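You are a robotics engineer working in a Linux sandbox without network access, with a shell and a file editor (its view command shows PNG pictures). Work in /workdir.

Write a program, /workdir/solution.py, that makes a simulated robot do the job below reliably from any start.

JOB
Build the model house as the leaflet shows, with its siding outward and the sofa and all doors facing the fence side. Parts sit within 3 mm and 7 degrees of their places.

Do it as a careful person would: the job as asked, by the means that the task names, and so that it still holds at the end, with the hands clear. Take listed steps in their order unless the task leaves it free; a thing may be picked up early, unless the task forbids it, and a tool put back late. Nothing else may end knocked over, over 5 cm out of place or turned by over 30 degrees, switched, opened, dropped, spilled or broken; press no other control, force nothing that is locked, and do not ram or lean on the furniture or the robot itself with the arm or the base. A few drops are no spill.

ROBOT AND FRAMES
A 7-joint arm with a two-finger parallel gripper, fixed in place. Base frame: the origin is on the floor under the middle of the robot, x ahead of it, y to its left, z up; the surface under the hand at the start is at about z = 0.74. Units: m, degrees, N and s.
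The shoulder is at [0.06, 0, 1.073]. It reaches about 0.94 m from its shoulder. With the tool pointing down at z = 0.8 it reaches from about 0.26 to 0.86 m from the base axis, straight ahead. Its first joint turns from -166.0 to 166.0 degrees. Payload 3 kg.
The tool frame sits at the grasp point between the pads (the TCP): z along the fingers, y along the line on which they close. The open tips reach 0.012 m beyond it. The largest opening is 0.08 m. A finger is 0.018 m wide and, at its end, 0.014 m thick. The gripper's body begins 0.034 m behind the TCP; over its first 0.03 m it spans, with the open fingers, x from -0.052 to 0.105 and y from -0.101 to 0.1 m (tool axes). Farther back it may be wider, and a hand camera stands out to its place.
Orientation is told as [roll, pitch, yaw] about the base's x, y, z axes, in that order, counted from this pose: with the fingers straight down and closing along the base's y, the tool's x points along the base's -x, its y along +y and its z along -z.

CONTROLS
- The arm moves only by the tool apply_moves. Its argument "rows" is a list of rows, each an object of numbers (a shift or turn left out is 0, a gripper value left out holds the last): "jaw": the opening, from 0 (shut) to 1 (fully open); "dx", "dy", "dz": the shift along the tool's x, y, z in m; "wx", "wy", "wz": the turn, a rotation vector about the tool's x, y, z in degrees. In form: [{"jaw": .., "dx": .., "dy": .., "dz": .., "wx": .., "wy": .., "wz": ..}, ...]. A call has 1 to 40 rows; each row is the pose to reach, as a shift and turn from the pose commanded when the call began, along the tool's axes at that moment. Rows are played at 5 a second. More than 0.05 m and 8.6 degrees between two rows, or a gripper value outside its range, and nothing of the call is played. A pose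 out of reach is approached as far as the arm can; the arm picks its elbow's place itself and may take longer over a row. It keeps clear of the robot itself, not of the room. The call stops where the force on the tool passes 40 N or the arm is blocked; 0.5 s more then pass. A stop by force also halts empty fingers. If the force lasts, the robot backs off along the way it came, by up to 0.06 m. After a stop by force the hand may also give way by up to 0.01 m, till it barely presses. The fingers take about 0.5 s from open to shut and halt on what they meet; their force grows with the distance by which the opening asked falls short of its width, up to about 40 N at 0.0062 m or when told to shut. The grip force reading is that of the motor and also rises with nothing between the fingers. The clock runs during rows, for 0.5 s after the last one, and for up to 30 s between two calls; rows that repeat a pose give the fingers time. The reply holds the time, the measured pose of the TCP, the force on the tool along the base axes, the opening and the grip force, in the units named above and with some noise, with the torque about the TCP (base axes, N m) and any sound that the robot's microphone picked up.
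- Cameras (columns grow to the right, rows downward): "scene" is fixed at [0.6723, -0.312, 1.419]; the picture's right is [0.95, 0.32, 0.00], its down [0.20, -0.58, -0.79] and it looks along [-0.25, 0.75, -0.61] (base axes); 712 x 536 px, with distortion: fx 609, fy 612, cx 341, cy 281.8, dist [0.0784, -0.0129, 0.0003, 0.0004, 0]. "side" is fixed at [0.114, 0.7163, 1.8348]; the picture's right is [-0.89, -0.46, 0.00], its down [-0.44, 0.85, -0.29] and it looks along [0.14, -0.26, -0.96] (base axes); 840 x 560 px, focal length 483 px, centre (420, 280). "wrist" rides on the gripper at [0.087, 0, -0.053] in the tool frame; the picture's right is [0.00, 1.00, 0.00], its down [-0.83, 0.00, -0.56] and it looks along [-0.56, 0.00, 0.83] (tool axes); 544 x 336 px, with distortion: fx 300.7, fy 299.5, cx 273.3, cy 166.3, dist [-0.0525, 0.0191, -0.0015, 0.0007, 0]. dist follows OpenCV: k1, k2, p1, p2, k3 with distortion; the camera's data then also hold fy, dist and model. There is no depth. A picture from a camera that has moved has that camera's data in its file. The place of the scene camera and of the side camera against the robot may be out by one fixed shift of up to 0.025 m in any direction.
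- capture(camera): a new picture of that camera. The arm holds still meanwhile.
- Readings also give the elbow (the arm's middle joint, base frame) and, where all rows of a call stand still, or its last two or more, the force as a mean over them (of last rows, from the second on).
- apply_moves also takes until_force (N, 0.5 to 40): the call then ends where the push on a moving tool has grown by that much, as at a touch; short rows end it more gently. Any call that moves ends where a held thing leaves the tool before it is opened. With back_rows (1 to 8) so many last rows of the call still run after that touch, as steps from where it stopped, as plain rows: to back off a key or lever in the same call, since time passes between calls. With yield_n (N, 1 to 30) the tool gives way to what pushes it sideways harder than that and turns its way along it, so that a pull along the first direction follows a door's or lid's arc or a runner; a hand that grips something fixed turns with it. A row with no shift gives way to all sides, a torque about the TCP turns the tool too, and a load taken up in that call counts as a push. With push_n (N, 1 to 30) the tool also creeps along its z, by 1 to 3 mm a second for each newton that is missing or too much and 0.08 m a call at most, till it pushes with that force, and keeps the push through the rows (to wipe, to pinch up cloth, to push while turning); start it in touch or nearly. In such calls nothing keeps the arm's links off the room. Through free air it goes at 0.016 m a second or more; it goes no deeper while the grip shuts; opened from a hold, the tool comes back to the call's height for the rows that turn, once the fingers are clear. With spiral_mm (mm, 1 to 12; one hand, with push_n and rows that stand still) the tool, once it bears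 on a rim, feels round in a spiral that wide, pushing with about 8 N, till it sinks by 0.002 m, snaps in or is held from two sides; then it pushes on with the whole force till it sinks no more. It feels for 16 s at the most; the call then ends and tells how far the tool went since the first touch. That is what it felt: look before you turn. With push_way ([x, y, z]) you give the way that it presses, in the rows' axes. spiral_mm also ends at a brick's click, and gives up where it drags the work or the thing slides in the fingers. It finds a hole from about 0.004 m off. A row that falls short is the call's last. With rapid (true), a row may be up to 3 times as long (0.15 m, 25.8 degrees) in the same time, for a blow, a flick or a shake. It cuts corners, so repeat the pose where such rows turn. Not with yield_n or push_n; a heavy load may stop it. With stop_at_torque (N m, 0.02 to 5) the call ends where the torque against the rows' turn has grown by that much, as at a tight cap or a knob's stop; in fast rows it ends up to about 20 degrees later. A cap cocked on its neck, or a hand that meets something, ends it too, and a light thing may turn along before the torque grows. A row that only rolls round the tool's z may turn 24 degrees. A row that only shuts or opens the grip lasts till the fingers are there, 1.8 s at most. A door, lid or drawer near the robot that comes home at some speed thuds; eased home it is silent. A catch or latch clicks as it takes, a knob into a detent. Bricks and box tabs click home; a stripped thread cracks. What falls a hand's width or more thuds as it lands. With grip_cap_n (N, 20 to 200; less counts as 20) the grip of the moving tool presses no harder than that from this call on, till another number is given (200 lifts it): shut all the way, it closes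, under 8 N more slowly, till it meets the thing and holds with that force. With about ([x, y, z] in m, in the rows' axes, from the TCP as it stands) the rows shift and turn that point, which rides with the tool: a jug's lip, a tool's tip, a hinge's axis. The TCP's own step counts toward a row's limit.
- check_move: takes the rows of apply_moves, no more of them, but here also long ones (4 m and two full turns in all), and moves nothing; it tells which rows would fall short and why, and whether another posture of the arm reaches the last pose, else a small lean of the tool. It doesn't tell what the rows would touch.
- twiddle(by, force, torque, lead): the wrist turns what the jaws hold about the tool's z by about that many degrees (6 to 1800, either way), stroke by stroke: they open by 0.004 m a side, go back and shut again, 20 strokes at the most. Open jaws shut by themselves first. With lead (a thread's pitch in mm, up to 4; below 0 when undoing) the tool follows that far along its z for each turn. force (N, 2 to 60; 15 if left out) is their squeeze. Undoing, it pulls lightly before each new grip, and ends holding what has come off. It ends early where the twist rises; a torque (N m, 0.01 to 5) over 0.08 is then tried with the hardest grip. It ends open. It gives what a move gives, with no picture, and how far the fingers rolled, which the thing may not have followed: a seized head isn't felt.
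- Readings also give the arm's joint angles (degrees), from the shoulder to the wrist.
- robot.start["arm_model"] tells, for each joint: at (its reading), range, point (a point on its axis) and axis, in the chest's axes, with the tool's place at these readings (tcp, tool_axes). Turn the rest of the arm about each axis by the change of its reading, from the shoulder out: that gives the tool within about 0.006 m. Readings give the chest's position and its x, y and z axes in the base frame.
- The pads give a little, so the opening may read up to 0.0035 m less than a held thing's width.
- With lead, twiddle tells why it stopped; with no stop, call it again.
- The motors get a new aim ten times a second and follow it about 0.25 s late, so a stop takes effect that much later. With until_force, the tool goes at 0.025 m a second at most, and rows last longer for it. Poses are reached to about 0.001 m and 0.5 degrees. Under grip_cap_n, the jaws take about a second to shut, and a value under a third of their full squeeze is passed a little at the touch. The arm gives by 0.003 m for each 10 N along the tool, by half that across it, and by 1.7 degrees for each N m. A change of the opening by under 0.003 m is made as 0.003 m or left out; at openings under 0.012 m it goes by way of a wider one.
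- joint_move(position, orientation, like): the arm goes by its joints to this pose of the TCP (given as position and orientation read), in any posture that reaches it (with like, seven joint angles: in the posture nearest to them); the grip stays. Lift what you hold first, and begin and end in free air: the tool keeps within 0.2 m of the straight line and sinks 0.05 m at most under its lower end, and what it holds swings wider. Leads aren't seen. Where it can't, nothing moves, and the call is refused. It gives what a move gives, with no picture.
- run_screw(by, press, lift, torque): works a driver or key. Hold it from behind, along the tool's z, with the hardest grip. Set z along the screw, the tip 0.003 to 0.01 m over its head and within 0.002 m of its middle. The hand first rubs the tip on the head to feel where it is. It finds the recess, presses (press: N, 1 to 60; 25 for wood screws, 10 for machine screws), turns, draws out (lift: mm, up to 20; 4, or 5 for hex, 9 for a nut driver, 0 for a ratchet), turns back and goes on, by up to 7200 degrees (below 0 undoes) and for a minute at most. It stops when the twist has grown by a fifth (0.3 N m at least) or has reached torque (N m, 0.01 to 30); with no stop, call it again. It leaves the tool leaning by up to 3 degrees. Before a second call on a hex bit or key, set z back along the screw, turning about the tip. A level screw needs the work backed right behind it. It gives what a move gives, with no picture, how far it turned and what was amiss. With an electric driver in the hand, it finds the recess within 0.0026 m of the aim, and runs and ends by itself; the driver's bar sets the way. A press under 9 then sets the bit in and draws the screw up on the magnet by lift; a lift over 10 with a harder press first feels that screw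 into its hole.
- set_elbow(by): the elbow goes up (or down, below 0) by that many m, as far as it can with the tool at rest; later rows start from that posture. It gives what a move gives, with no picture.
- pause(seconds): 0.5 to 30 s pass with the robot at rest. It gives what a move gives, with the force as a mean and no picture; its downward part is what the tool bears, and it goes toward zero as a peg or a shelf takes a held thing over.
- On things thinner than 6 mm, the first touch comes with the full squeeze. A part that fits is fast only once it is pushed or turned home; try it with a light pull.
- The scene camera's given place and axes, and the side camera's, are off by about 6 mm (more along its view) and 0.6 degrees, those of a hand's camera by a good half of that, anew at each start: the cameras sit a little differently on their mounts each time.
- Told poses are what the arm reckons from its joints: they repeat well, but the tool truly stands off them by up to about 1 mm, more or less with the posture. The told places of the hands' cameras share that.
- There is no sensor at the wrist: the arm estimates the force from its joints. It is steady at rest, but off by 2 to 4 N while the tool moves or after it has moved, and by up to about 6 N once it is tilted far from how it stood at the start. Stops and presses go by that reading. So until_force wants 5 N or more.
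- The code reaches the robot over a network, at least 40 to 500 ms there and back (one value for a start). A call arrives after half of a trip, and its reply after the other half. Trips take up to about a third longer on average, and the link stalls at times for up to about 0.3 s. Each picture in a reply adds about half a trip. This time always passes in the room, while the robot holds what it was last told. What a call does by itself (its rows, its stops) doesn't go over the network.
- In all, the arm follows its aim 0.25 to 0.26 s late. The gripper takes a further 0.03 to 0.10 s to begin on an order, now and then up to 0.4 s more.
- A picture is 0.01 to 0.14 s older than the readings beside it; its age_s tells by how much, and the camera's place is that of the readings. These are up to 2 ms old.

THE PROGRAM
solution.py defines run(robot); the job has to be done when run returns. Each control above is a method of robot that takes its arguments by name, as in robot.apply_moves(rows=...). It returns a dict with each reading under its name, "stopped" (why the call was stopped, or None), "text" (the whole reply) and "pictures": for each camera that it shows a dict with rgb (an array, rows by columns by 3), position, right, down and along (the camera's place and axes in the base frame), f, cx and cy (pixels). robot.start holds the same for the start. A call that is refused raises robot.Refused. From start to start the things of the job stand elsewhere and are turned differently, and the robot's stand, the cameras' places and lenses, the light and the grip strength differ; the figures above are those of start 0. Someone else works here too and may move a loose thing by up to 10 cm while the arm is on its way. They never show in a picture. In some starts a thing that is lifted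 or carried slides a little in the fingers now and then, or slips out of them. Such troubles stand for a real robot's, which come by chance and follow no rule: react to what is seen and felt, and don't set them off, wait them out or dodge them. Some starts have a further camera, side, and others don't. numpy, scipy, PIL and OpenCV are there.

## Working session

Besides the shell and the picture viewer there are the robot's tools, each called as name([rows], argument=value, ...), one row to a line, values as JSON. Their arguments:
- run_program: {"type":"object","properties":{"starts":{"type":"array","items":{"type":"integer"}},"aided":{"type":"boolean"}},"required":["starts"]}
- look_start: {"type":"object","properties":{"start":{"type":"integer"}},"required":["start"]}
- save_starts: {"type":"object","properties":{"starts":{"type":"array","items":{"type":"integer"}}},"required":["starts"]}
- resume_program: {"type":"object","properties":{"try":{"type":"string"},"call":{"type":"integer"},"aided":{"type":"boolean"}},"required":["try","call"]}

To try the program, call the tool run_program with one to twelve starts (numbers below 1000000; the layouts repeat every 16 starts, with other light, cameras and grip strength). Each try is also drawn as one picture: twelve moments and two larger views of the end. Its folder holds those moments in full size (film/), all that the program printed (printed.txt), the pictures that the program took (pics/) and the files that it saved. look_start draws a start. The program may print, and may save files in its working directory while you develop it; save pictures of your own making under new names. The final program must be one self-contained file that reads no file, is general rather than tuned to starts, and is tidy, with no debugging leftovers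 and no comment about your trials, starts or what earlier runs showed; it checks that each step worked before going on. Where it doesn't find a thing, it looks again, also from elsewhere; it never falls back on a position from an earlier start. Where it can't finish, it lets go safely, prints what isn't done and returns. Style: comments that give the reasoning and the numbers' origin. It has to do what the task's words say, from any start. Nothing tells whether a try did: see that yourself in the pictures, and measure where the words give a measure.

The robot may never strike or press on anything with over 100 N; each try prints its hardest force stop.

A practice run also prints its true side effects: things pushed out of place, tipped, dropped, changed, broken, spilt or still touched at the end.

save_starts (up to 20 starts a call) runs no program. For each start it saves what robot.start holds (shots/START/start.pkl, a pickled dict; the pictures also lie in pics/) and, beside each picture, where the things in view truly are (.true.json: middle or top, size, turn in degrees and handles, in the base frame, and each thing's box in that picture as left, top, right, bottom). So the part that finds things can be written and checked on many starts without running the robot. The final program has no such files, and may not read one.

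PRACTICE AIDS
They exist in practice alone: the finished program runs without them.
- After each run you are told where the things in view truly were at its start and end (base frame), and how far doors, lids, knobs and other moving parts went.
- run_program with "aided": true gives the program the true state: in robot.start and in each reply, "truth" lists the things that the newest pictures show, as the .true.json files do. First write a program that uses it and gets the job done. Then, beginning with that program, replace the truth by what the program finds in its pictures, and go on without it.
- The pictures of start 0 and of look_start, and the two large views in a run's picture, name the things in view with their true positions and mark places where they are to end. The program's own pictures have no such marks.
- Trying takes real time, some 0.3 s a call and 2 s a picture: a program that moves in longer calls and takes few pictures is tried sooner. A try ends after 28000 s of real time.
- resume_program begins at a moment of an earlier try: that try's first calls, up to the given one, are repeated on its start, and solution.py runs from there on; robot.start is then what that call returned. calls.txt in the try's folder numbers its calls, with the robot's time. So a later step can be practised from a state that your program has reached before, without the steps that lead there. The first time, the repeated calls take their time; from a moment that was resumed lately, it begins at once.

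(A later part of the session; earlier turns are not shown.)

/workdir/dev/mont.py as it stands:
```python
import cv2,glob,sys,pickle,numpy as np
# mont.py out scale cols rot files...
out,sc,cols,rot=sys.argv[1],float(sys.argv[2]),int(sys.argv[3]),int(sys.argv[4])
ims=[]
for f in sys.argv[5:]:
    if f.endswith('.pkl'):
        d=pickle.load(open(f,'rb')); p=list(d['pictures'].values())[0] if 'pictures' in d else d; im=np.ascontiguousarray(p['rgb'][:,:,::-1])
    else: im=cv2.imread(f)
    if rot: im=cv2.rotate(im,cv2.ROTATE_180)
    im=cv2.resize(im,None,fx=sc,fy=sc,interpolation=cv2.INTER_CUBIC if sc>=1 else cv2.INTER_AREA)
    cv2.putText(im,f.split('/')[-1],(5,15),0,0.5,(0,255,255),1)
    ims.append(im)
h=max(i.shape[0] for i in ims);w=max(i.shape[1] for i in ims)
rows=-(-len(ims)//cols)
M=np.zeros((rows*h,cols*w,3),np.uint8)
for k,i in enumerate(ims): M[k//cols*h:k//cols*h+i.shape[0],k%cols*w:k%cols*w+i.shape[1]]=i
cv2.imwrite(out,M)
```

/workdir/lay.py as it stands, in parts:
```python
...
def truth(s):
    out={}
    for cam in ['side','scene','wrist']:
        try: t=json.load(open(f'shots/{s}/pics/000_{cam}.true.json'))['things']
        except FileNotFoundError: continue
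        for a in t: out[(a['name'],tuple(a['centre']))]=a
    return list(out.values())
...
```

run_program(starts=[10], aided=true)

```text
start 10: the program ran to its end; ended at 107 s after 90 calls; force stops 0; side effects: none; picture: runs/006_start10/film.png
truly, at the start (base frame, m): garden base middle [0.487, 0.083, 0.75], turned -77.0 degrees; end wall middle [0.422, 0.399, 0.789], turned -76.0 degrees; end wall middle [0.466, 0.41, 0.789], turned -76.0 degrees; window wall middle [0.51, 0.422, 0.785], turned -76.0 degrees; door wall middle [0.379, 0.388, 0.785], turned -76.0 degrees; fence panel middle [0.564, 0.482, 0.768], turned -76.0 degrees; fence panel middle [0.587, 0.395, 0.768], turned -76.0 degrees; model sofa middle [0.269, 0.438, 0.753], turned 121.0 degrees; model water heater middle [0.28, 0.045, 0.763], turned 54.0 degrees; attic floor middle [0.597, -0.217, 0.753], turned -71.0 degrees; house roof middle [0.405, -0.204, 0.768], turned -94.0 degrees; chimney middle [0.499, -0.209, 0.761], turned -120.0 degrees; model garage middle [0.631, -0.353, 0.762], turned 102.0 degrees; garage roof middle [0.296, -0.351, 0.748], turned 163.0 degrees; model pool middle [0.295, -0.221, 0.75], turned 105.0 degrees; model doghouse middle [0.465, -0.335, 0.755], turned 141.0 degrees
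truly, at the end (base frame, m): garden base middle [0.487, 0.083, 0.75], turned -77.0 degrees; end wall middle [0.422, 0.399, 0.789], turned -76.0 degrees; end wall middle [0.466, 0.41, 0.789], turned -76.0 degrees; window wall middle [0.51, 0.422, 0.785], turned -76.0 degrees; door wall middle [0.378, 0.389, 0.785], turned -76.0 degrees; fence panel middle [0.564, 0.482, 0.768], turned -76.0 degrees; fence panel middle [0.586, 0.396, 0.768], turned -76.0 degrees; model sofa middle [0.269, 0.438, 0.753], turned 121.0 degrees; model water heater middle [0.28, 0.045, 0.763], turned 54.0 degrees; attic floor middle [0.597, -0.217, 0.753], turned -71.0 degrees; house roof middle [0.405, -0.204, 0.768], turned -94.0 degrees; chimney middle [0.499, -0.209, 0.761], turned -120.0 degrees; model garage middle [0.631, -0.353, 0.762], turned 102.0 degrees; garage roof middle [0.296, -0.351, 0.748], turned 163.0 degrees; model pool middle [0.295, -0.221, 0.75], turned 105.0 degrees; model doghouse middle [0.465, -0.335, 0.755], turned 141.0 degrees
s z of: [210.0, -200.0]
chest position: [-0.0, 0.0002, 1.0731]
chest axes: [[1.0, 0.0, 0.0], [0.0, 1.0, 0.0], [0.0, 0.0, 1.0]]
[0.0, -0.9, -1.4]
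part ok
part refused
part refused
part refused
t: 57.1
position: [0.378, 0.3881, 0.8188]
orientation: [-0.2, 0.1, 103.9]
ft_force: [0.0, 0.2, 1.8]
moment: [0.05, -0.01, 0.19]
grip_width: 0.0056
gripper_force: 22.9
joint angles: [36.5, 20.0, 12.8, 136.6, -11.1, 24.1, -45.2]
elbow: [0.197, 0.124, 1.342]
joints allow a turn about the tool's z of: [210.0, -200.0]
chest position: [-0.0, 0.0002, 1.0731]
chest axes: [[1.0, 0.0, 0.0], [0.0, 1.0, 0.0], [0.0, 0.0, 1.0]]
end wall t: 65.1
position: [0.4222, 0.3987, 0.8181]
orientation: [0.0, -0.1, 103.9]
ft_force: [0.8, -1.5, 2.9]
mean force: [0.73, -1.48, 2.93]
moment: [0.17, 0.09, 0.11]
grip_width: 0.0056
gripper_force: 23.0
joint angles: [33.3, 24.4, 13.4, 129.0, -11.8, 27.7, -47.9]
elbow: [0.22, 0.1279, 1.3279]
joints allow a turn about the tool's z of: [210.0, -190.0]
chest position: [-0.0, 0.0002, 1.0731]
chest axes: [[1.0, 0.0, 0.0], [0.0, 1.0, 0.0], [0.0, 0.0, 1.0]]
[0.6, 0.5, -1.2]
part ok
part refused
part refused
part refused
t: 79.9
position: [0.4221, 0.3986, 0.8185]
orientation: [0.2, -0.2, 104.4]
ft_force: [0.2, -0.7, 2.3]
moment: [0.17, 0.13, 0.08]
grip_width: 0.0056
gripper_force: 23.5
joint angles: [37.4, 23.9, 9.6, 129.1, -7.8, 27.5, -51.3]
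elbow: [0.2131, 0.1341, 1.3291]
joints allow a turn about the tool's z of: [210.0, -190.0]
chest position: [-0.0, 0.0002, 1.0731]
chest axes: [[1.0, 0.0, 0.0], [0.0, 1.0, 0.0], [0.0, 0.0, 1.0]]
fence panel t: 88.9
position: [0.587, 0.3951, 0.7938]
orientation: [0.0, 0.1, 104.0]
ft_force: [1.0, -0.5, 1.1]
mean force: [1.0, -0.51, 1.13]
moment: [0.08, 0.1, 0.13]
grip_width: 0.004
gripper_force: 22.9
joint angles: [33.5, 41.6, 3.6, 100.8, -4.0, 37.7, -64.7]
elbow: [0.2828, 0.1541, 1.2541]
joints allow a turn about the tool's z of: [210.0, -170.0]
chest position: [-0.0, 0.0002, 1.0731]
chest axes: [[1.0, 0.0, 0.0], [0.0, 1.0, 0.0], [0.0, 0.0, 1.0]]
[-0.4, -1.4, -1.0]
part ok
part refused
part refused
part refused
t: 104.5
position: [0.5862, 0.3955, 0.7945]
orientation: [0.2, -0.2, 104.0]
ft_force: [-0.6, 0.5, 2.5]
moment: [0.05, -0.04, 0.2]
grip_width: 0.004
gripper_force: 22.8
joint angles: [31.0, 41.6, 6.3, 100.9, -6.3, 37.9, -63.2]
elbow: [0.2881, 0.1481, 1.2551]
joints allow a turn about the tool's z of: [210.0, -170.0]
chest position: [-0.0, 0.0002, 1.0731]
chest axes: [[1.0, 0.0, 0.0], [0.0, 1.0, 0.0], [0.0, 0.0, 1.0]]
```

```bash
cd /workdir; R=runs/006_start10; ls $R/*.pkl | tr '\n' ' '; python3 dev/mont.py /tmp/a.png 0.9 3 0 $R/*_g?.pkl $R/*part*;  python3 dev/mont.py /tmp/b.png 1.1 3 1 $R/*pre* $R/*held*
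```

```text
runs/006_start10/001_gx.pkl runs/006_start10/002_gx.pkl runs/006_start10/003_wj.pkl runs/006_start10/004_gy.pkl runs/006_start10/005_gy.pkl runs/006_start10/006_gx.pkl runs/006_start10/007_gx.pkl runs/006_start10/008_wj.pkl runs/006_start10/009_gy.pkl runs/006_start10/010_gy.pkl runs/006_start10/011_pre.pkl runs/006_start10/012_held.pkl runs/006_start10/013_held.pkl runs/006_start10/014_part.pkl runs/006_start10/015_pre.pkl runs/006_start10/016_held.pkl runs/006_start10/017_held.pkl runs/006_start10/018_part.pkl runs/006_start10/019_pre.pkl runs/006_start10/020_held.pkl runs/006_start10/021_held.pkl runs/006_start10/022_part.pkl 
```

View /tmp/a.png

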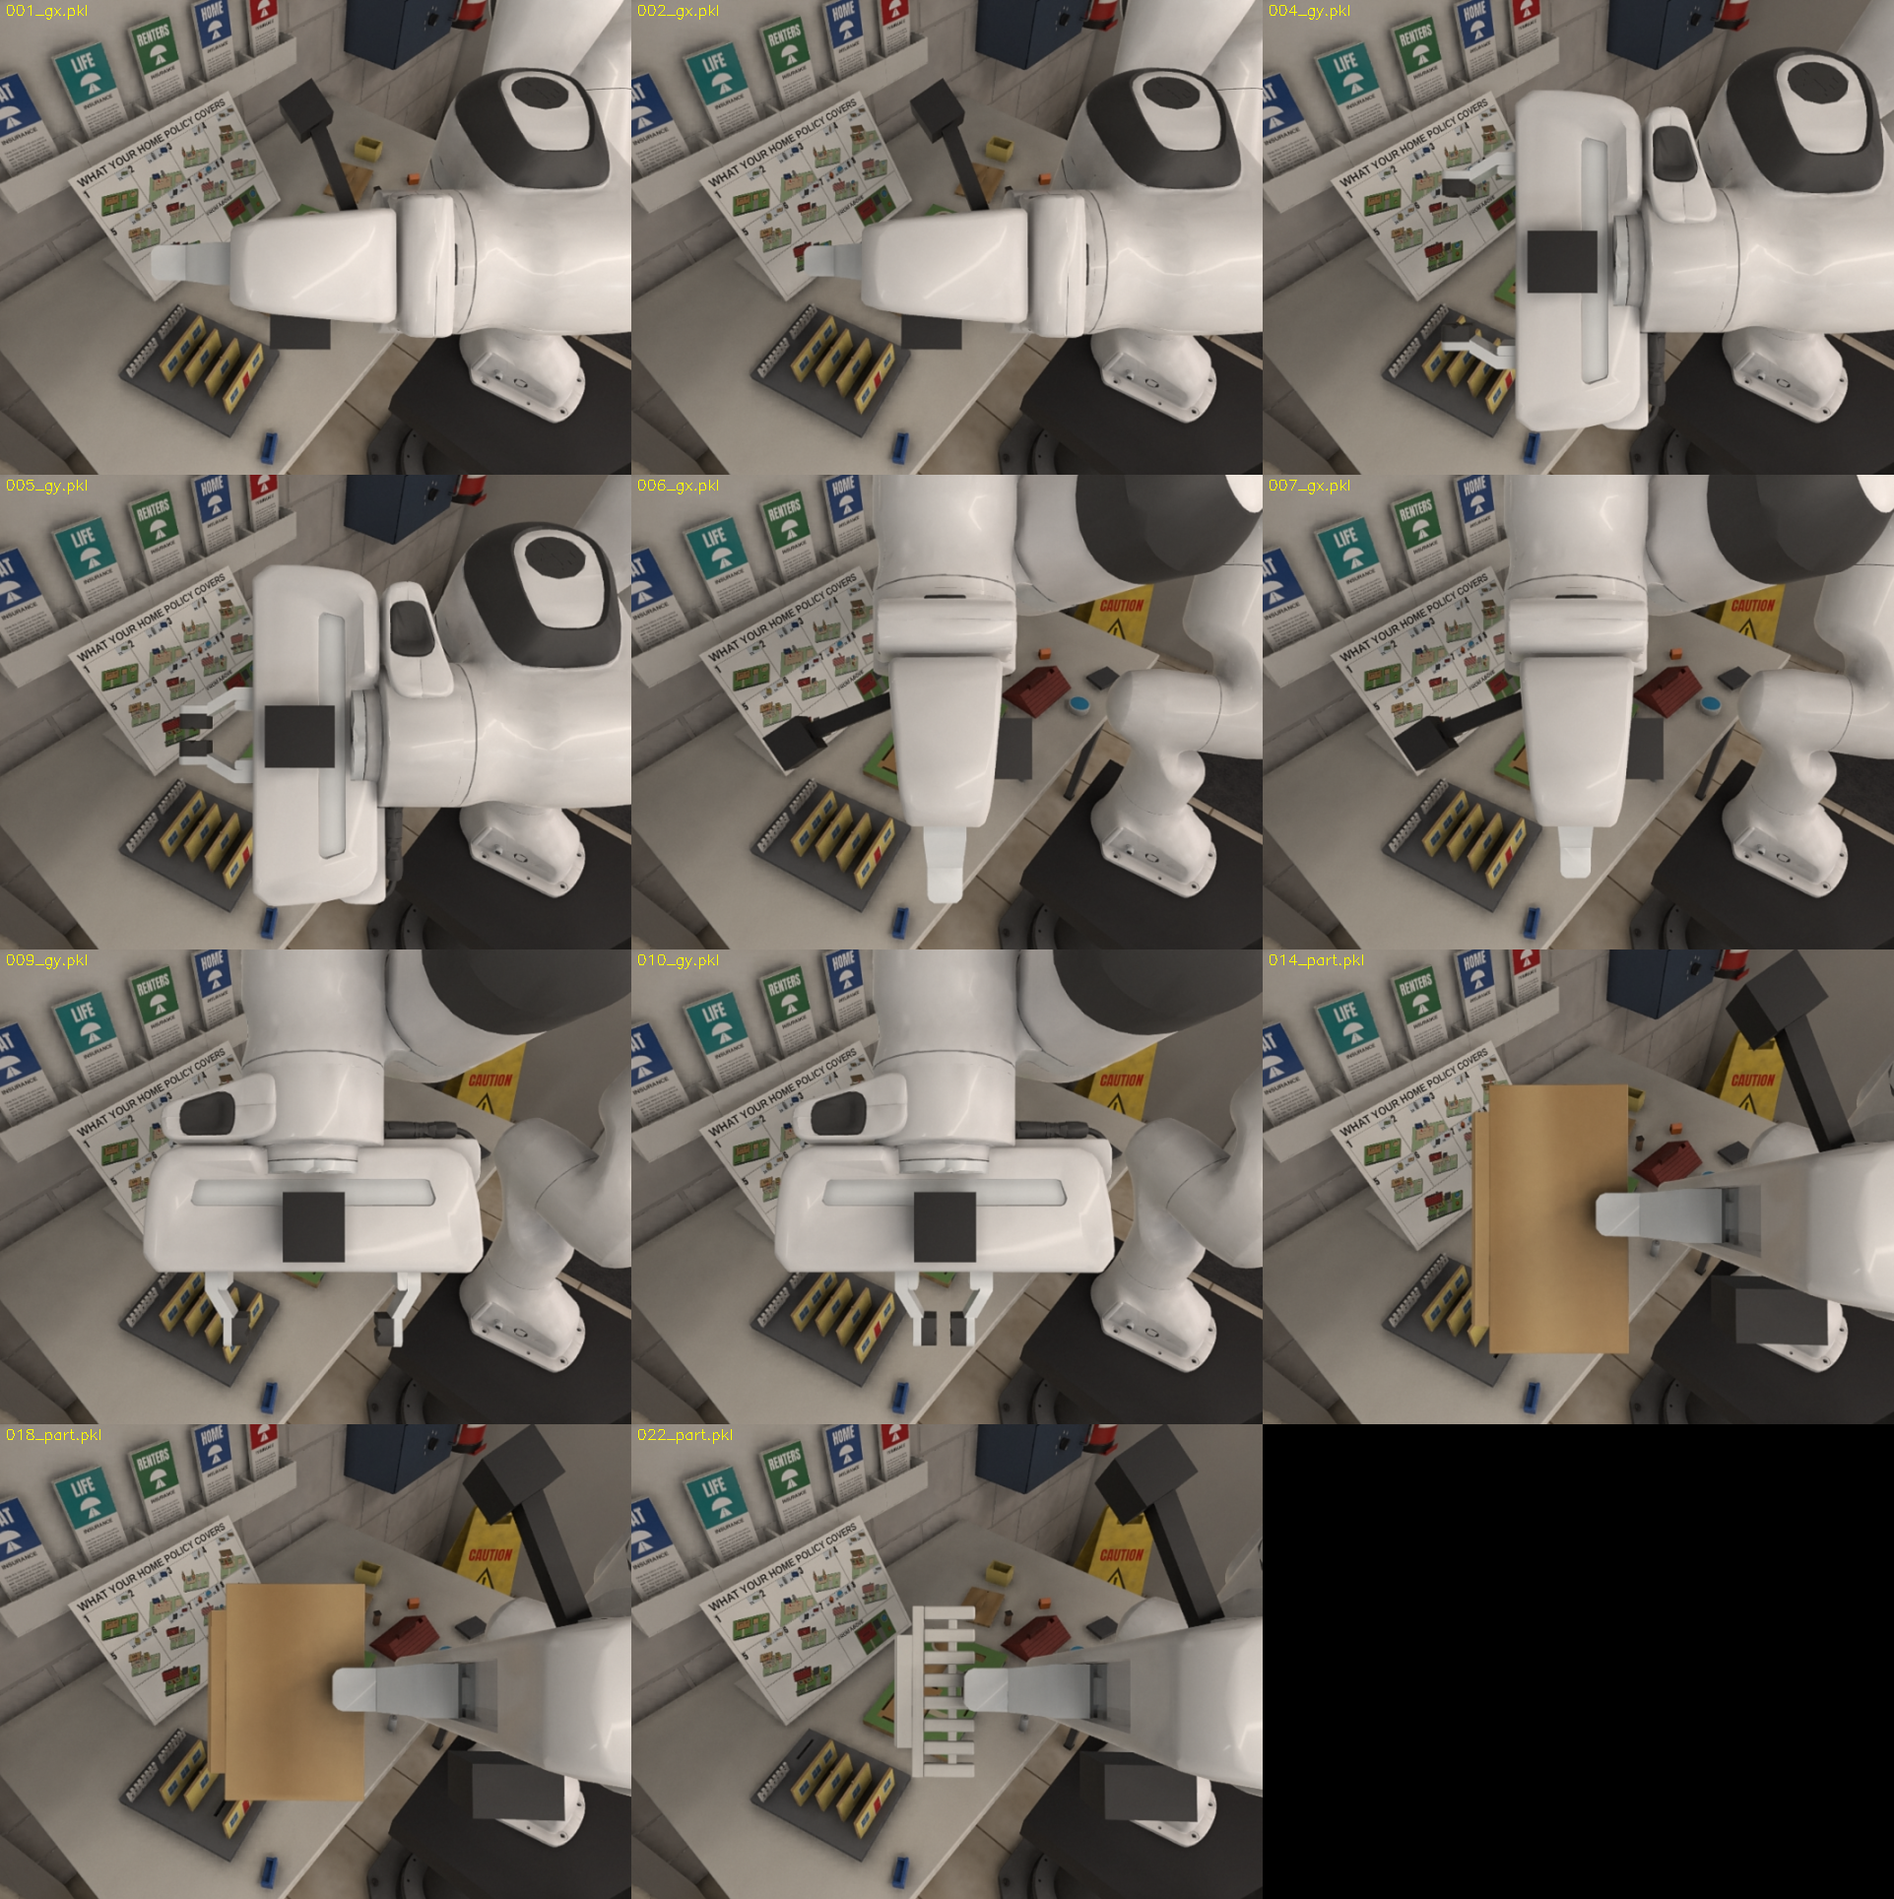

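View /tmp/b.png

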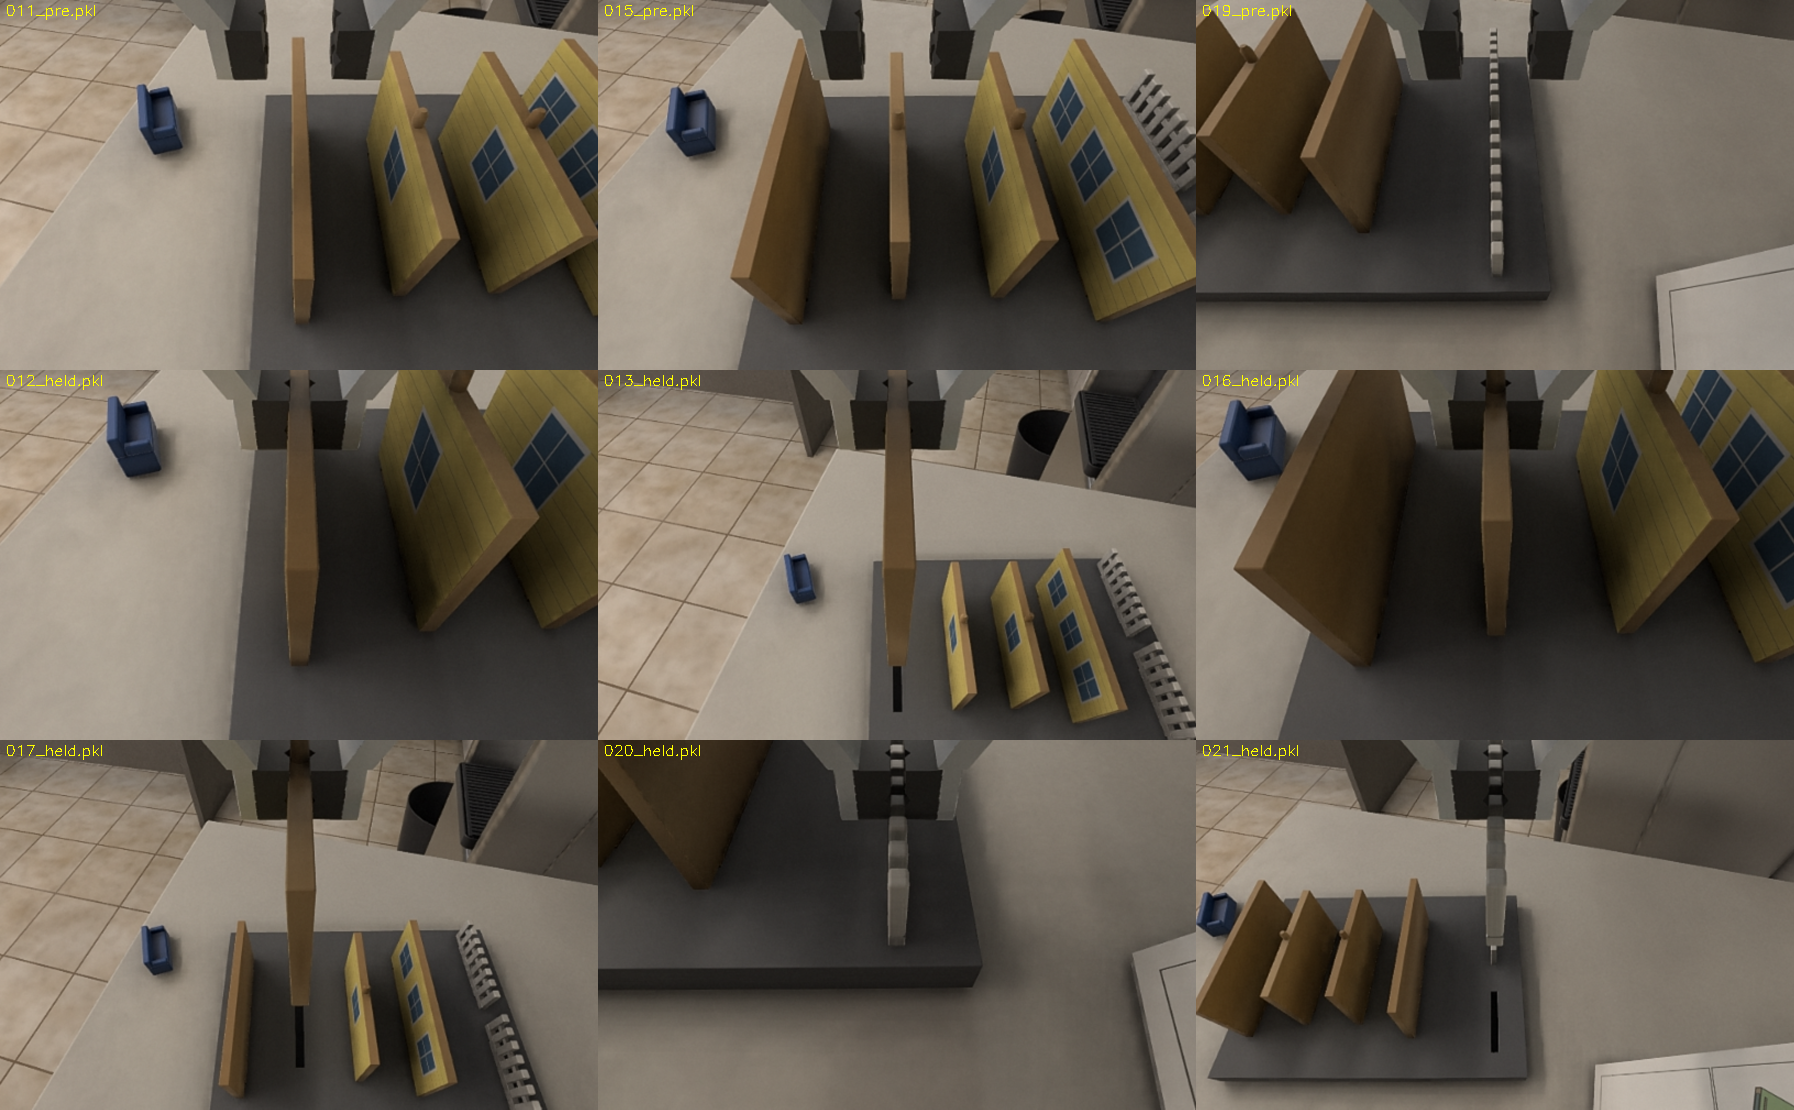

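```bash
cd /workdir
mkdir -p src; cat > src/a_geom.py <<'E'
import itertools

import cv2
import numpy as np
from scipy import ndimage
from scipy.spatial import ConvexHull
from scipy.spatial.transform import Rotation

MM = 1e-3
X, Y, Z = np.eye(3)


# ---------------------------------------------------------------- poses
# A pose is a 4 x 4 matrix; lengths are in m and angles in degrees.

def pose(p=(0, 0, 0), rot=np.eye(3)):
    out = np.eye(4)
    out[:3, :3], out[:3, 3] = rot, p
    return out


def shift(x=0.0, y=0.0, z=0.0):
    return pose((x, y, z))


def turn(axis, degrees):
    return pose(rot=cv2.Rodrigues(unit(axis) * np.radians(degrees))[0])


def flat(x, y, z, yaw):
    return shift(x, y, z) @ turn(Z, yaw)


def inv(a):
    return pose(-a[:3, :3].T @ a[:3, 3], a[:3, :3].T)


def apply(a, points):
    return np.asarray(points, float) @ a[:3, :3].T + a[:3, 3]


def unit(v):
    v = np.asarray(v, float)
    return v / np.maximum(np.linalg.norm(v, axis=-1, keepdims=True), 1e-12)


def yaw_of(a):
    return np.degrees(np.arctan2(a[1, 0], a[0, 0]))


def wrap(degrees, period=360.0):
    return (degrees + period / 2) % period - period / 2


def step_of(a):
    """A pose as six numbers: its shift and its rotation vector (radians)."""
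    return np.r_[a[:3, 3], Rotation.from_matrix(a[:3, :3]).as_rotvec()]


def from_step(six):
    return pose(six[:3], cv2.Rodrigues(np.array(six[3:], float))[0])


def apart(a, b):
    """Distance and angle between two poses."""
    six = step_of(inv(a) @ b)
    return np.linalg.norm(six[:3]), np.degrees(np.linalg.norm(six[3:]))


def raised(a, height):
    return shift(z=height) @ a


# ---------------------------------------------------------------- shapes

def box(x, y, z):
    """The corners of a box; a single number is a width about zero."""
    spans = [(-s / 2, s / 2) if np.isscalar(s) else s for s in (x, y, z)]
    return np.array(list(itertools.product(*spans)), float)


def rect(cx, cy, wide, deep, z):
    return np.array([(cx + i * wide / 2, cy + j * deep / 2, z)
                     for i, j in ((-1, -1), (1, -1), (1, 1), (-1, 1))])


def circle(cx, cy, diameter, z, n=32):
    a = np.arange(n) * 2 * np.pi / n
    return np.c_[cx + diameter / 2 * np.cos(a), cy + diameter / 2 * np.sin(a), np.full(n, z)]


def drum(diameter, z0, z1, n=32):
    return np.r_[circle(0, 0, diameter, z0, n), circle(0, 0, diameter, z1, n)]


def facets(corners):
    """The hull of some points and the distinct planes (n, d) that bound it."""
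    hull = ConvexHull(corners)
    _, first, which = np.unique(np.round(hull.equations, 5) + 0.0, axis=0,
                                return_index=True, return_inverse=True)
    return hull, hull.equations[first], which.ravel()


class Shape:
    """What a thing looks like and what room it takes, given in mm.

    It is made of convex solids, which hide things and collide, of edges, which
    are looked for in pictures, and of spots whose paint is known.
    """
    EDGE_STEP = 1.0

    def __init__(self):
        self.solids, self.corners, self._lines, self._spots = [], [], [], []

    def line(self, a, b, n1, n2=None, bevel=0.0, rim_only=False):
        """An edge between faces with these normals; rim_only: seen as an outline alone."""
        self._lines.append((np.array(a, float), np.array(b, float), unit(n1),
                            unit(n1 if n2 is None else n2), bevel, rim_only))

    def loop(self, points, normal):
        for a, b in zip(points, np.roll(points, -1, axis=0)):
            self.line(a, b, normal)

    def spots(self, points, normal, paint):
        self._spots += [(p, normal, paint) for p in np.reshape(points, (-1, 3))]

    def solid(self, corners, paint=None, bevel=0.0, edges=True, step=5.0):
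        """edges: True, False, or a test of an edge's two ends."""
        corners = np.asarray(corners, float)
        hull, planes, which = facets(corners)
        self.solids.append(planes * [1, 1, 1, MM])
        self.corners.append(corners[hull.vertices] * MM)
        for i, beside in enumerate(hull.neighbors if edges else ()):
            for k, j in enumerate(beside):
                if which[i] < which[j]:
                    a, b = corners[np.delete(hull.simplices[i], k)]
                    n1, n2 = planes[which[i], :3], planes[which[j], :3]
                    if edges is True or edges(a, b):
                        self.line(a, b, n1, n2, bevel, rim_only=n1 @ n2 > 0.9)
        for i, plane in enumerate(planes if paint else ()):
            face = corners[np.unique(hull.simplices[which == i])]
            area = sum(np.linalg.norm(np.cross(*(t[1:] - t[0]))) / 2
                       for t in corners[hull.simplices[which == i]])
            count = int(np.clip(round(area / step ** 2), 1, 40))
            mix = np.random.default_rng(i).dirichlet(np.full(len(face), 0.6), count)
            self.spots(0.75 * mix @ face + 0.25 * face.mean(0), plane[:3], paint)
        return self

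    def finish(self):
        """Turns the edges into samples, each on the axis of its edge's rounding."""
        rows = []
        for index, (a, b, n1, n2, bevel, rim_only) in enumerate(self._lines):
            length = np.linalg.norm(b - a)
            n = max(1, int(round(length / self.EDGE_STEP)))
            inward = -bevel * (n1 + n2) / (1 + n1 @ n2)
            for s in (np.arange(n) + 0.5) / n:
                rows.append(np.r_[(a + s * (b - a) + inward) * MM, (b - a) / length, n1, n2,
                                  bevel * MM, rim_only, index])
        rows = np.reshape(rows, (-1, 15))
        self.points, self.along, self.n1, self.n2 = np.split(rows[:, :12], 4, axis=1)
        self.bevel, self.rim_only, self.line_of = rows[:, 12], rows[:, 13] > 0, rows[:, 14].astype(int)
        # Golden-ratio ranks: any leading share of them is spread evenly along an edge.
        self.rank = np.arange(len(rows)) * 0.6180339887 % 1
        self.spot_points = np.reshape([s[0] for s in self._spots], (-1, 3)) * MM
        self.spot_normals = np.reshape([s[1] for s in self._spots], (-1, 3)).astype(float)
        self.spot_paints = np.array([s[2] for s in self._spots])
        every = np.concatenate(self.corners)
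        self.hull = every[ConvexHull(every).vertices]
        self.low, self.high = every.min(0), every.max(0)
        self.middle = (self.low + self.high) / 2
        self.radius = np.linalg.norm(every - self.middle, axis=1).max()
        return self

    def hides(self, eye, points, grow):
        """Which sight lines from the eye to the points pass through a solid (own frame)."""
        out = np.zeros(len(points), bool)
        rays = points - eye
        reach = np.clip(rays @ (self.middle - eye) / (rays * rays).sum(1), 0, 1)
        near = np.flatnonzero(np.linalg.norm(eye + reach[:, None] * rays - self.middle, axis=1)
                              < self.radius + abs(grow))
        if len(near):
            rays = rays[near]
            for planes in self.solids:
                start = planes[:, :3] @ eye + planes[:, 3] - grow
                rate = rays @ planes[:, :3].T
                at = -start / np.where(np.abs(rate) < 1e-12, 1e-12, rate)
                enter = np.where(rate < 0, at, 0).max(1)
                leave = np.where(rate >= 0, at, 1).min(1)
                out[near] |= np.maximum(enter, 0) < np.minimum(leave, 1)
        return out

    def clearance(self, points):
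        """How far points (own frame) are outside; a lower bound that is exact over faces."""
        return np.min([(points @ p[:, :3].T + p[:, 3]).max(1) for p in self.solids], axis=0)
E
cat > /tmp/rect.py <<'E'
import sys,pickle,glob; sys.path.insert(0,'src')
from a_geom import *
d=pickle.load(open('runs/002_start3/001_base.pkl','rb'));p=d['pictures']['wrist']
B=flat(0.333,0.487,0.76,-46)
xs,ys=np.meshgrid(np.arange(-175,175,0.25),np.arange(115,-115,-0.25))
P=apply(B,np.c_[xs.ravel()*MM,ys.ravel()*MM,0*xs.ravel()])
C=(P-p['position'])@np.c_[p['right'],p['down'],p['along']]
uv=cv2.projectPoints(C,np.zeros(3),np.zeros(3),np.array([[p['f'],0,p['cx']],[0,p['fy'],p['cy']],[0,0,1]]),p['dist'])[0].reshape(xs.shape+(2,)).astype(np.float32)
im=cv2.remap(p['rgb'][:,:,::-1].copy(),uv,None,cv2.INTER_CUBIC)
cv2.imwrite('/tmp/rect.png',im)
f=im.astype(float); green=(f[...,1]>f[...,2]*1.2)&(f[...,1]>f[...,0]*1.3)
def comps(m,name):
    n,l,st,c=cv2.connectedComponentsWithStats(m.astype(np.uint8))
    for s in st[1:]:
        if s[4]>1500: print(name,'x %.1f %.1f y %.1f %.1f'%(s[0]/4-175,(s[0]+s[2])/4-175,115-(s[1]+s[3])/4,115-s[1]/4))
comps(green,'green'); wood=(f[...,2]>f[...,0]*1.45)&(f[...,2]>f[...,1]*1.1); comps(wood,'wood'); comps(f.max(2)<65,'dark')
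comps((f.max(2)<135)&wood&(np.abs(xs+80)<55)&(np.abs(ys-45)<35),'rec')
E
python3 /tmp/rect.py
```

```text
green x -162.5 162.2 y -101.8 105.2
wood x -139.0 -9.0 y -11.5 82.5
wood x 15.8 63.0 y 12.8 77.8
wood x 97.2 147.0 y 27.8 77.2
wood x 111.2 132.5 y -56.8 -29.8
dark x -139.2 -118.0 y 98.2 115.0
dark x 118.2 165.8 y 96.2 115.0
dark x -120.8 -27.2 y 77.5 82.5
dark x -139.0 -133.2 y 0.2 70.8
dark x -14.5 -9.0 y 0.0 70.2
dark x -120.8 -27.0 y -11.8 -6.5
dark x -144.8 -95.5 y -88.0 -82.8
dark x -52.2 -3.2 y -87.8 -83.0
rec x -122.0 -26.0 y 76.0 79.8
rec x -134.8 -132.0 y 10.0 72.0
rec x -50.8 -30.2 y 39.2 59.2
rec x -114.8 -68.8 y 32.5 54.2
```

```bash
cd /workdir; cat > src/c_view.py <<'E'
# ---------------------------------------------------------------- pictures

# The hand camera's told place in the tool frame (columns: right, down, along).
# Its true place differs at each start and is measured, see Sight.mount.
TOLD_MOUNT = pose((0.0867, 0, -0.0530), np.array([[0, -0.8274, -0.5616],
                                                  [1, 0, 0],
                                                  [0, -0.5616, 0.8274]]))


class Body:
    """A shape at a pose: in the base frame, or in the tool frame while it is held."""

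    def __init__(self, name, shape, at, held=False):
        self.name, self.shape, self.at, self.held = name, shape, at, held

    def moved(self, at, held=None):
        return Body(self.name, self.shape, at, self.held if held is None else held)


class View:
    """One picture, with the pose of the tool and the jaws' opening when it was taken."""

    def __init__(self, picture, opening=0.08):
        self.rgb = picture["rgb"].astype(np.float32)
        self.smooth = cv2.GaussianBlur(self.rgb, (0, 0), 0.6)
        self.focal = np.array([picture["f"], picture.get("fy", picture["f"])])
        self.centre = np.array([picture["cx"], picture["cy"]])
        self.dist = np.array(picture.get("dist", np.zeros(5)), float)
        axes = np.c_[picture["right"], picture["down"], picture["along"]]
        self.told = pose(picture["position"], Rotation.from_matrix(axes).as_matrix())
        self.tool = self.told @ inv(TOLD_MOUNT)
        self.opening = opening
        self.size = np.array(self.rgb.shape[1::-1])

    def pixels(self, points):
        """Projects points given in the camera's frame; also tells which fall in the picture."""
        depth = np.maximum(points[:, 2], 1e-3)
        x, y = np.clip(points[:, 0] / depth, -2, 2), np.clip(points[:, 1] / depth, -2, 2)
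        k1, k2, p1, p2, k3 = self.dist
        r2 = x * x + y * y
        gain = 1 + r2 * (k1 + r2 * (k2 + r2 * k3))
        uv = np.c_[x * gain + 2 * p1 * x * y + p2 * (r2 + 2 * x * x),
                   y * gain + 2 * p2 * x * y + p1 * (r2 + 2 * y * y)] * self.focal + self.centre
        return uv, (points[:, 2] > 0.02) & (r2 < 1.6) & ((uv > 2) & (uv < self.size - 3)).all(1)


def sample(image, uv):
    """Bilinear values of an image at pixel positions of any array shape."""
    spots = np.ascontiguousarray(uv, np.float32).reshape(-1, 2)
    count = len(spots)
    spots = np.r_[spots, np.zeros((-count % 512 + 512, 2), np.float32)].reshape(-1, 512, 2)
    values = cv2.remap(image, spots, None, cv2.INTER_LINEAR, borderMode=cv2.BORDER_REPLICATE)
    return values.reshape(-1, *image.shape[2:])[:count].reshape(uv.shape[:-1] + image.shape[2:])


def find_edges(view, uv, normal, reach):
    """Looks along each normal for a step in colour; gives its offset (px) and strength."""
    offsets = np.arange(-reach - 2.0, reach + 2.01, 0.5)
    tangent = normal[:, ::-1] * [-1, 1]
    grid = uv[:, None] + offsets[:, None] * normal[:, None]
    profile = sum(sample(view.smooth, grid + side * tangent[:, None]) for side in (-1, 0, 1)) / 3
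    slope = np.linalg.norm(profile[:, 2:] - profile[:, :-2], axis=2)
    slope = slope / (profile[:, 1:-1].mean((1, 2))[:, None] + 40) * 100
    offsets = offsets[1:-1]
    peak = np.zeros_like(slope, bool)
    peak[:, 1:-1] = (slope[:, 1:-1] >= slope[:, :-2]) & (slope[:, 1:-1] > slope[:, 2:])
    # Of several steps the nearer one wins unless the other is much stronger.
    merit = peak * np.sqrt(slope) * np.exp(-0.5 * (offsets / (0.7 * reach)) ** 2)
    best = np.clip(merit.argmax(1), 1, len(offsets) - 2)
    rows = np.arange(len(uv))
    left, mid, right = (slope[rows, best + k] for k in (-1, 0, 1))
    fine = 0.25 * (left - right) / np.minimum(left - 2 * mid + right, -1e-6)
    return offsets[best] + np.clip(fine, -0.25, 0.25), mid * peak[rows, best]


class Sight:
    """Lays shapes over pictures and fits their poses to the edges seen."""
    WEAKEST = 2.5   # a step of this strength just stands out from the grain

    def __init__(self):
        self.mount = TOLD_MOUNT.copy()

    def in_camera(self, view, body):
        return inv(self.mount) @ (body.at if body.held else inv(view.tool) @ body.at)

    def unhidden(self, view, points, body, others):
        """Which of these points of a body (camera frame) no finger or other body covers."""
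        free = np.ones(len(points), bool)
        for other in [body, *others, *fingers(view.opening)]:
            if other is body or other.name != body.name:
                back = inv(self.in_camera(view, other))
                # Other things count a little larger, to keep their outlines out of the search.
                grow = -0.25 * MM if other is body else other.shape.halo
                free &= ~other.shape.hides(back[:3, 3], apply(back, points), grow)
        return free

    def outline(self, view, body, others, spacing=3.0):
        """Visible edge samples: indices, camera points, pixels and normals in the picture."""
        shape, at = body.shape, self.in_camera(view, body)
        rays = unit(shape.points - inv(at)[:3, 3])
        f1, f2 = -(rays * shape.n1).sum(1), -(rays * shape.n2).sum(1)
        rim = (f1 > 0) != (f2 > 0)
        depth = np.maximum(shape.points @ at[2, :3] + at[2, 3], 0.02)
        across = np.cross(rays, shape.along)
        length = np.linalg.norm(across, axis=1) * shape.EDGE_STEP * MM * view.focal[0] / depth
        # An inner edge of a face seen at a grazing angle melts into that face's other edge.
        keep = (rim | ((np.minimum(f1, f2) > 0.1) & ~shape.rim_only)) & (shape.rank < length / spacing)
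        index = np.flatnonzero(keep)
        out = unit(shape.n1[index] + shape.n2[index])
        across = unit(across[index])
        across *= np.where((across * out).sum(1) < 0, -1, 1)[:, None]
        own = shape.points[index] + shape.bevel[index, None] * np.where(rim[index, None], across, out)
        points = apply(at, own)
        uv, good = view.pixels(points)
        good[good] = self.unhidden(view, points[good], body, others)
        index, points, uv = index[good], points[good], uv[good]
        ahead = view.pixels(points + shape.along[index] @ at[:3, :3].T * 0.1 * MM)[0]
        return index, points, uv, unit(ahead - uv)[:, ::-1] * [-1, 1]

    def measure(self, view, body, others, reach, spacing=3.0):
        """Edge offsets (px), their weights, and their slopes by a small move in the camera frame."""
        index, points, uv, normal = self.outline(view, body, others, spacing)
        offset, strength = find_edges(view, uv, normal, reach)
        weight = np.clip((strength - self.WEAKEST) / (3 * self.WEAKEST), 0, 1)
        by_shift = np.c_[normal, -(normal * points[:, :2]).sum(1) / points[:, 2]]
        by_shift *= view.focal[0] / points[:, 2:]
        return index, offset, weight, np.c_[by_shift, np.cross(points, by_shift)]


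def carry_over(a):
    """Takes a small move (shift, turn) given in a pose's own frame to its parent frame."""
    out = np.zeros((6, 6))
    out[:3, :3] = out[3:, 3:] = a[:3, :3]
    out[:3, 3:] = np.cross(a[:3, 3], a[:3, :3].T).T
    return out
E
cat > dev/geo.py <<'E'
"""dev: bundle fit with per-edge offset report"""
import sys,pickle,glob,os
def load(*mods):
    g={}
    for m in mods: exec(compile(open(f'/workdir/src/{m}.py').read(),m,'exec'),g)
    return g
globals().update(load('a_geom','b_kit','c_view'))
def views(pat):
    out=[]
    for f in sorted(sum([glob.glob(p) for p in pat.split()],[])):
        d=pickle.load(open(f,'rb')); v=View(d['pictures']['wrist'],d['grip_width']); v.f=f; v.d=d; v.tool0=v.tool.copy(); out.append(v)
    return out
def bundle(S,V,bodies,sig,reaches=(8,6,4,3,2,2,2,2),mount=True,vs=(0.2,0.02),fix=(),use=None,cut=1.0):
    nb=len(bodies); N=6*(nb+1+len(V)); at0=[b.at.copy() for b in bodies]
    def six(t,r): return np.r_[np.ones(3)*t*MM,np.ones(3)*np.radians(r)]
    for reach in reaches:
        H=np.zeros((N,N)); g=np.zeros(N); rec=[]
        for j,v in enumerate(V):
            for i,b in enumerate(bodies):
                if use and not use(v,b): continue
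                idx,off,w,J=S.measure(v,b,list(bodies)+list(fix),reach)
                w=w/(1+(off/(0.25*reach*cut))**2)**2
                Jb=J@carry_over(S.in_camera(v,b))
                cols=np.r_[6*i:6*i+6,6*nb:6*nb+6,6*(nb+1+j):6*(nb+2+j)]
                A=np.c_[Jb,-J,(0 if b.held else -1)*J@carry_over(inv(S.mount))]
                H[np.ix_(cols,cols)]+=A.T@(A*w[:,None]); g[cols]+=A.T@(w*off); rec.append((i,j,idx,off,w,Jb))
        pri=[(step_of(inv(at0[i])@b.at),np.r_[np.array(sig[i][:3])*MM,np.radians(sig[i][3:])]) for i,b in enumerate(bodies)]
        pri.append((step_of(inv(TOLD_MOUNT)@S.mount),six(3,0.4)) if mount else (np.zeros(6),six(1e-3,1e-4)))
        pri+=[(step_of(inv(v.tool0)@v.tool),six(*vs)) for v in V]
        for k,(e,s) in enumerate(pri):
            H[6*k:6*k+6,6*k:6*k+6]+=np.diag(1/s**2); g[6*k:6*k+6]-=e/s**2
        d=np.linalg.solve(H,g).reshape(-1,6)
        for i,b in enumerate(bodies): b.at=b.at@from_step(d[i])
        S.mount=S.mount@from_step(d[nb])
        for j,v in enumerate(V): v.tool=v.tool@from_step(d[nb+1+j])
    o=np.concatenate([r[3] for r in rec]); w=np.concatenate([r[4] for r in rec])
    print('n',len(o),'wmean %.2f rms %.3f'%(w.mean(),np.sqrt((w*o*o).sum()/w.sum())),'mount',fmt(inv(TOLD_MOUNT)@S.mount))
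    return rec
def fmt(a):
    s=step_of(a); return np.round(np.r_[s[:3]*1000,np.degrees(s[3:])],2).tolist()
def report(rec,bodies,i,minw=4):
    sh=bodies[i].shape
    R=[r for r in rec if r[0]==i]; idx=np.concatenate([r[2] for r in R]); off=np.concatenate([r[3] for r in R]); w=np.concatenate([r[4] for r in R]); J=np.concatenate([r[5] for r in R])[:,:3]*MM
    line=sh.line_of[idx]
    for l,(a,b,n1,n2,bv,ro) in enumerate(sh._lines):
        m=line==l
        if w[m].sum()<minw or np.linalg.norm(a-b)<5.5: continue
        H=J[m].T@(J[m]*w[m,None]); d=np.linalg.solve(H+np.eye(3)*np.trace(H)*0.01,J[m].T@(w[m]*off[m]))
        print(' ',np.round(a,1).tolist(),np.round(b,1).tolist(),'w%d/%d'%(w[m].sum(),m.sum()),np.round(d,2).tolist())
def draw(S,v,bodies,sc=2,fix=(),crop=None):
    im=cv2.resize((255*(v.rgb[:,:,::-1]/255)**0.75).astype(np.uint8),None,fx=sc,fy=sc,interpolation=cv2.INTER_CUBIC); U=[]
    for b in bodies:
        idx,pts,uv,n=S.outline(v,b,list(bodies)+list(fix)); U.append(uv)
        for u in uv: cv2.circle(im,tuple(np.round(((u+0.5)*sc-0.5)*8).astype(int)),6,(255,0,255),-1,cv2.LINE_AA,3)
    if crop:
        U=np.concatenate(U); c=((U.min(0)+U.max(0))/2*sc).astype(int) if len(U) else (0,0); im=cv2.getRectSubPix(im,(crop,crop),(float(c[0]),float(c[1])))
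    return np.ascontiguousarray(im[::-1,::-1])
def tile(ims,cols,out='/tmp/a.png'):
    h=max(i.shape[0] for i in ims);w=max(i.shape[1] for i in ims); M=np.zeros((-(-len(ims)//cols)*h,cols*w,3),np.uint8)
    for k,i in enumerate(ims): M[k//cols*h:k//cols*h+i.shape[0],k%cols*w:k%cols*w+i.shape[1]]=i
    cv2.imwrite(out,M)
E
sed -i 's/^    EDGE_STEP = 1.0/    EDGE_STEP = 1.0\n    halo = 0.5 * MM   # how much larger it counts where it may hide another thing/' src/a_geom.py
cat > src/b_kit.py <<'E'
# ---------------------------------------------------------------- the kit
# All sizes in mm, measured once on close pictures of the parts. Each part's frame has its
# origin under its middle, z up, and its front (siding, door, seat) toward -y.

HOUSE = (-75.0, 35.0)
def make_base():
    s = Shape().solid(box(330, 210, (-20, 0)), edges=lambda a, b: min(a[2], b[2]) > -1)
    hx, hy = HOUSE
    for r in [(hx, hy - 47, 97, 6.6), (hx, hy + 47, 97, 6.6), (hx - 67, hy, 6.6, 73), (hx + 67, hy, 6.6, 73),
              (-122, -88, 51, 5.5), (-28, -88, 51, 5.5), (40, 45, 49, 67), (123, -45, 23, 29), (-93, 43, 45, 21)]:
        s.loop(rect(*r, 0), Z)
    s.loop(circle(123, 52, 51, 0, 48), Z)
    s.loop(circle(123, 52, 64, 0, 48), Z)
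    s.loop(circle(-41, 49, 19, 0, 32), Z)
    for x, y in ((hx - 8, hy - 51), (hx + 8, hy - 51), (18, 11), (62, 11)):
        s.line((x, -105, 0), (x, y, 0), Z)
    return s.finish()

FINGER = Shape().solid(box(19, (-1, 15), (-11, 12))).solid(np.r_[box(19, (8, 15), (-11, -10)), box(24, (12, 27), (-30, -29))]).solid(box(24, (12, 27), (-40, -29))).finish()
FINGER.halo = 3 * MM
def fingers(opening):
    return [Body("finger%d" % k, FINGER, turn(Z, 180 * k) @ shift(y=opening / 2), held=True) for k in (0, 1)]
E
cat > /tmp/t.py <<'E'
exec(open('dev/geo.py').read())
S=Sight(); V=views('runs/005_start10/*base.pkl')
B=Body('base',make_base(),flat(0.487,0.083,0.76,-77))
rec=bundle(S,V,[B],[(5,5,3,.3,.3,2)],reaches=(12,12,8,8,6,4,4,3,3,3))
print(B.at[:3,3],yaw_of(B.at)); report(rec,[B],0)
for v in V: print(fmt(inv(v.tool0)@v.tool))
tile([draw(S,v,[B],1.7) for v in V[::2]],2)
E
python3 /tmp/t.py
```

```text
Traceback (most recent call last):
  File "/tmp/t.py", line 2, in <module>
    S=Sight(); V=views('runs/005_start10/*base.pkl')
                 ~~~~~^^^^^^^^^^^^^^^^^^^^^^^^^^^^^^
  File "<string>", line 11, in views
KeyError: 'grip_width'
```

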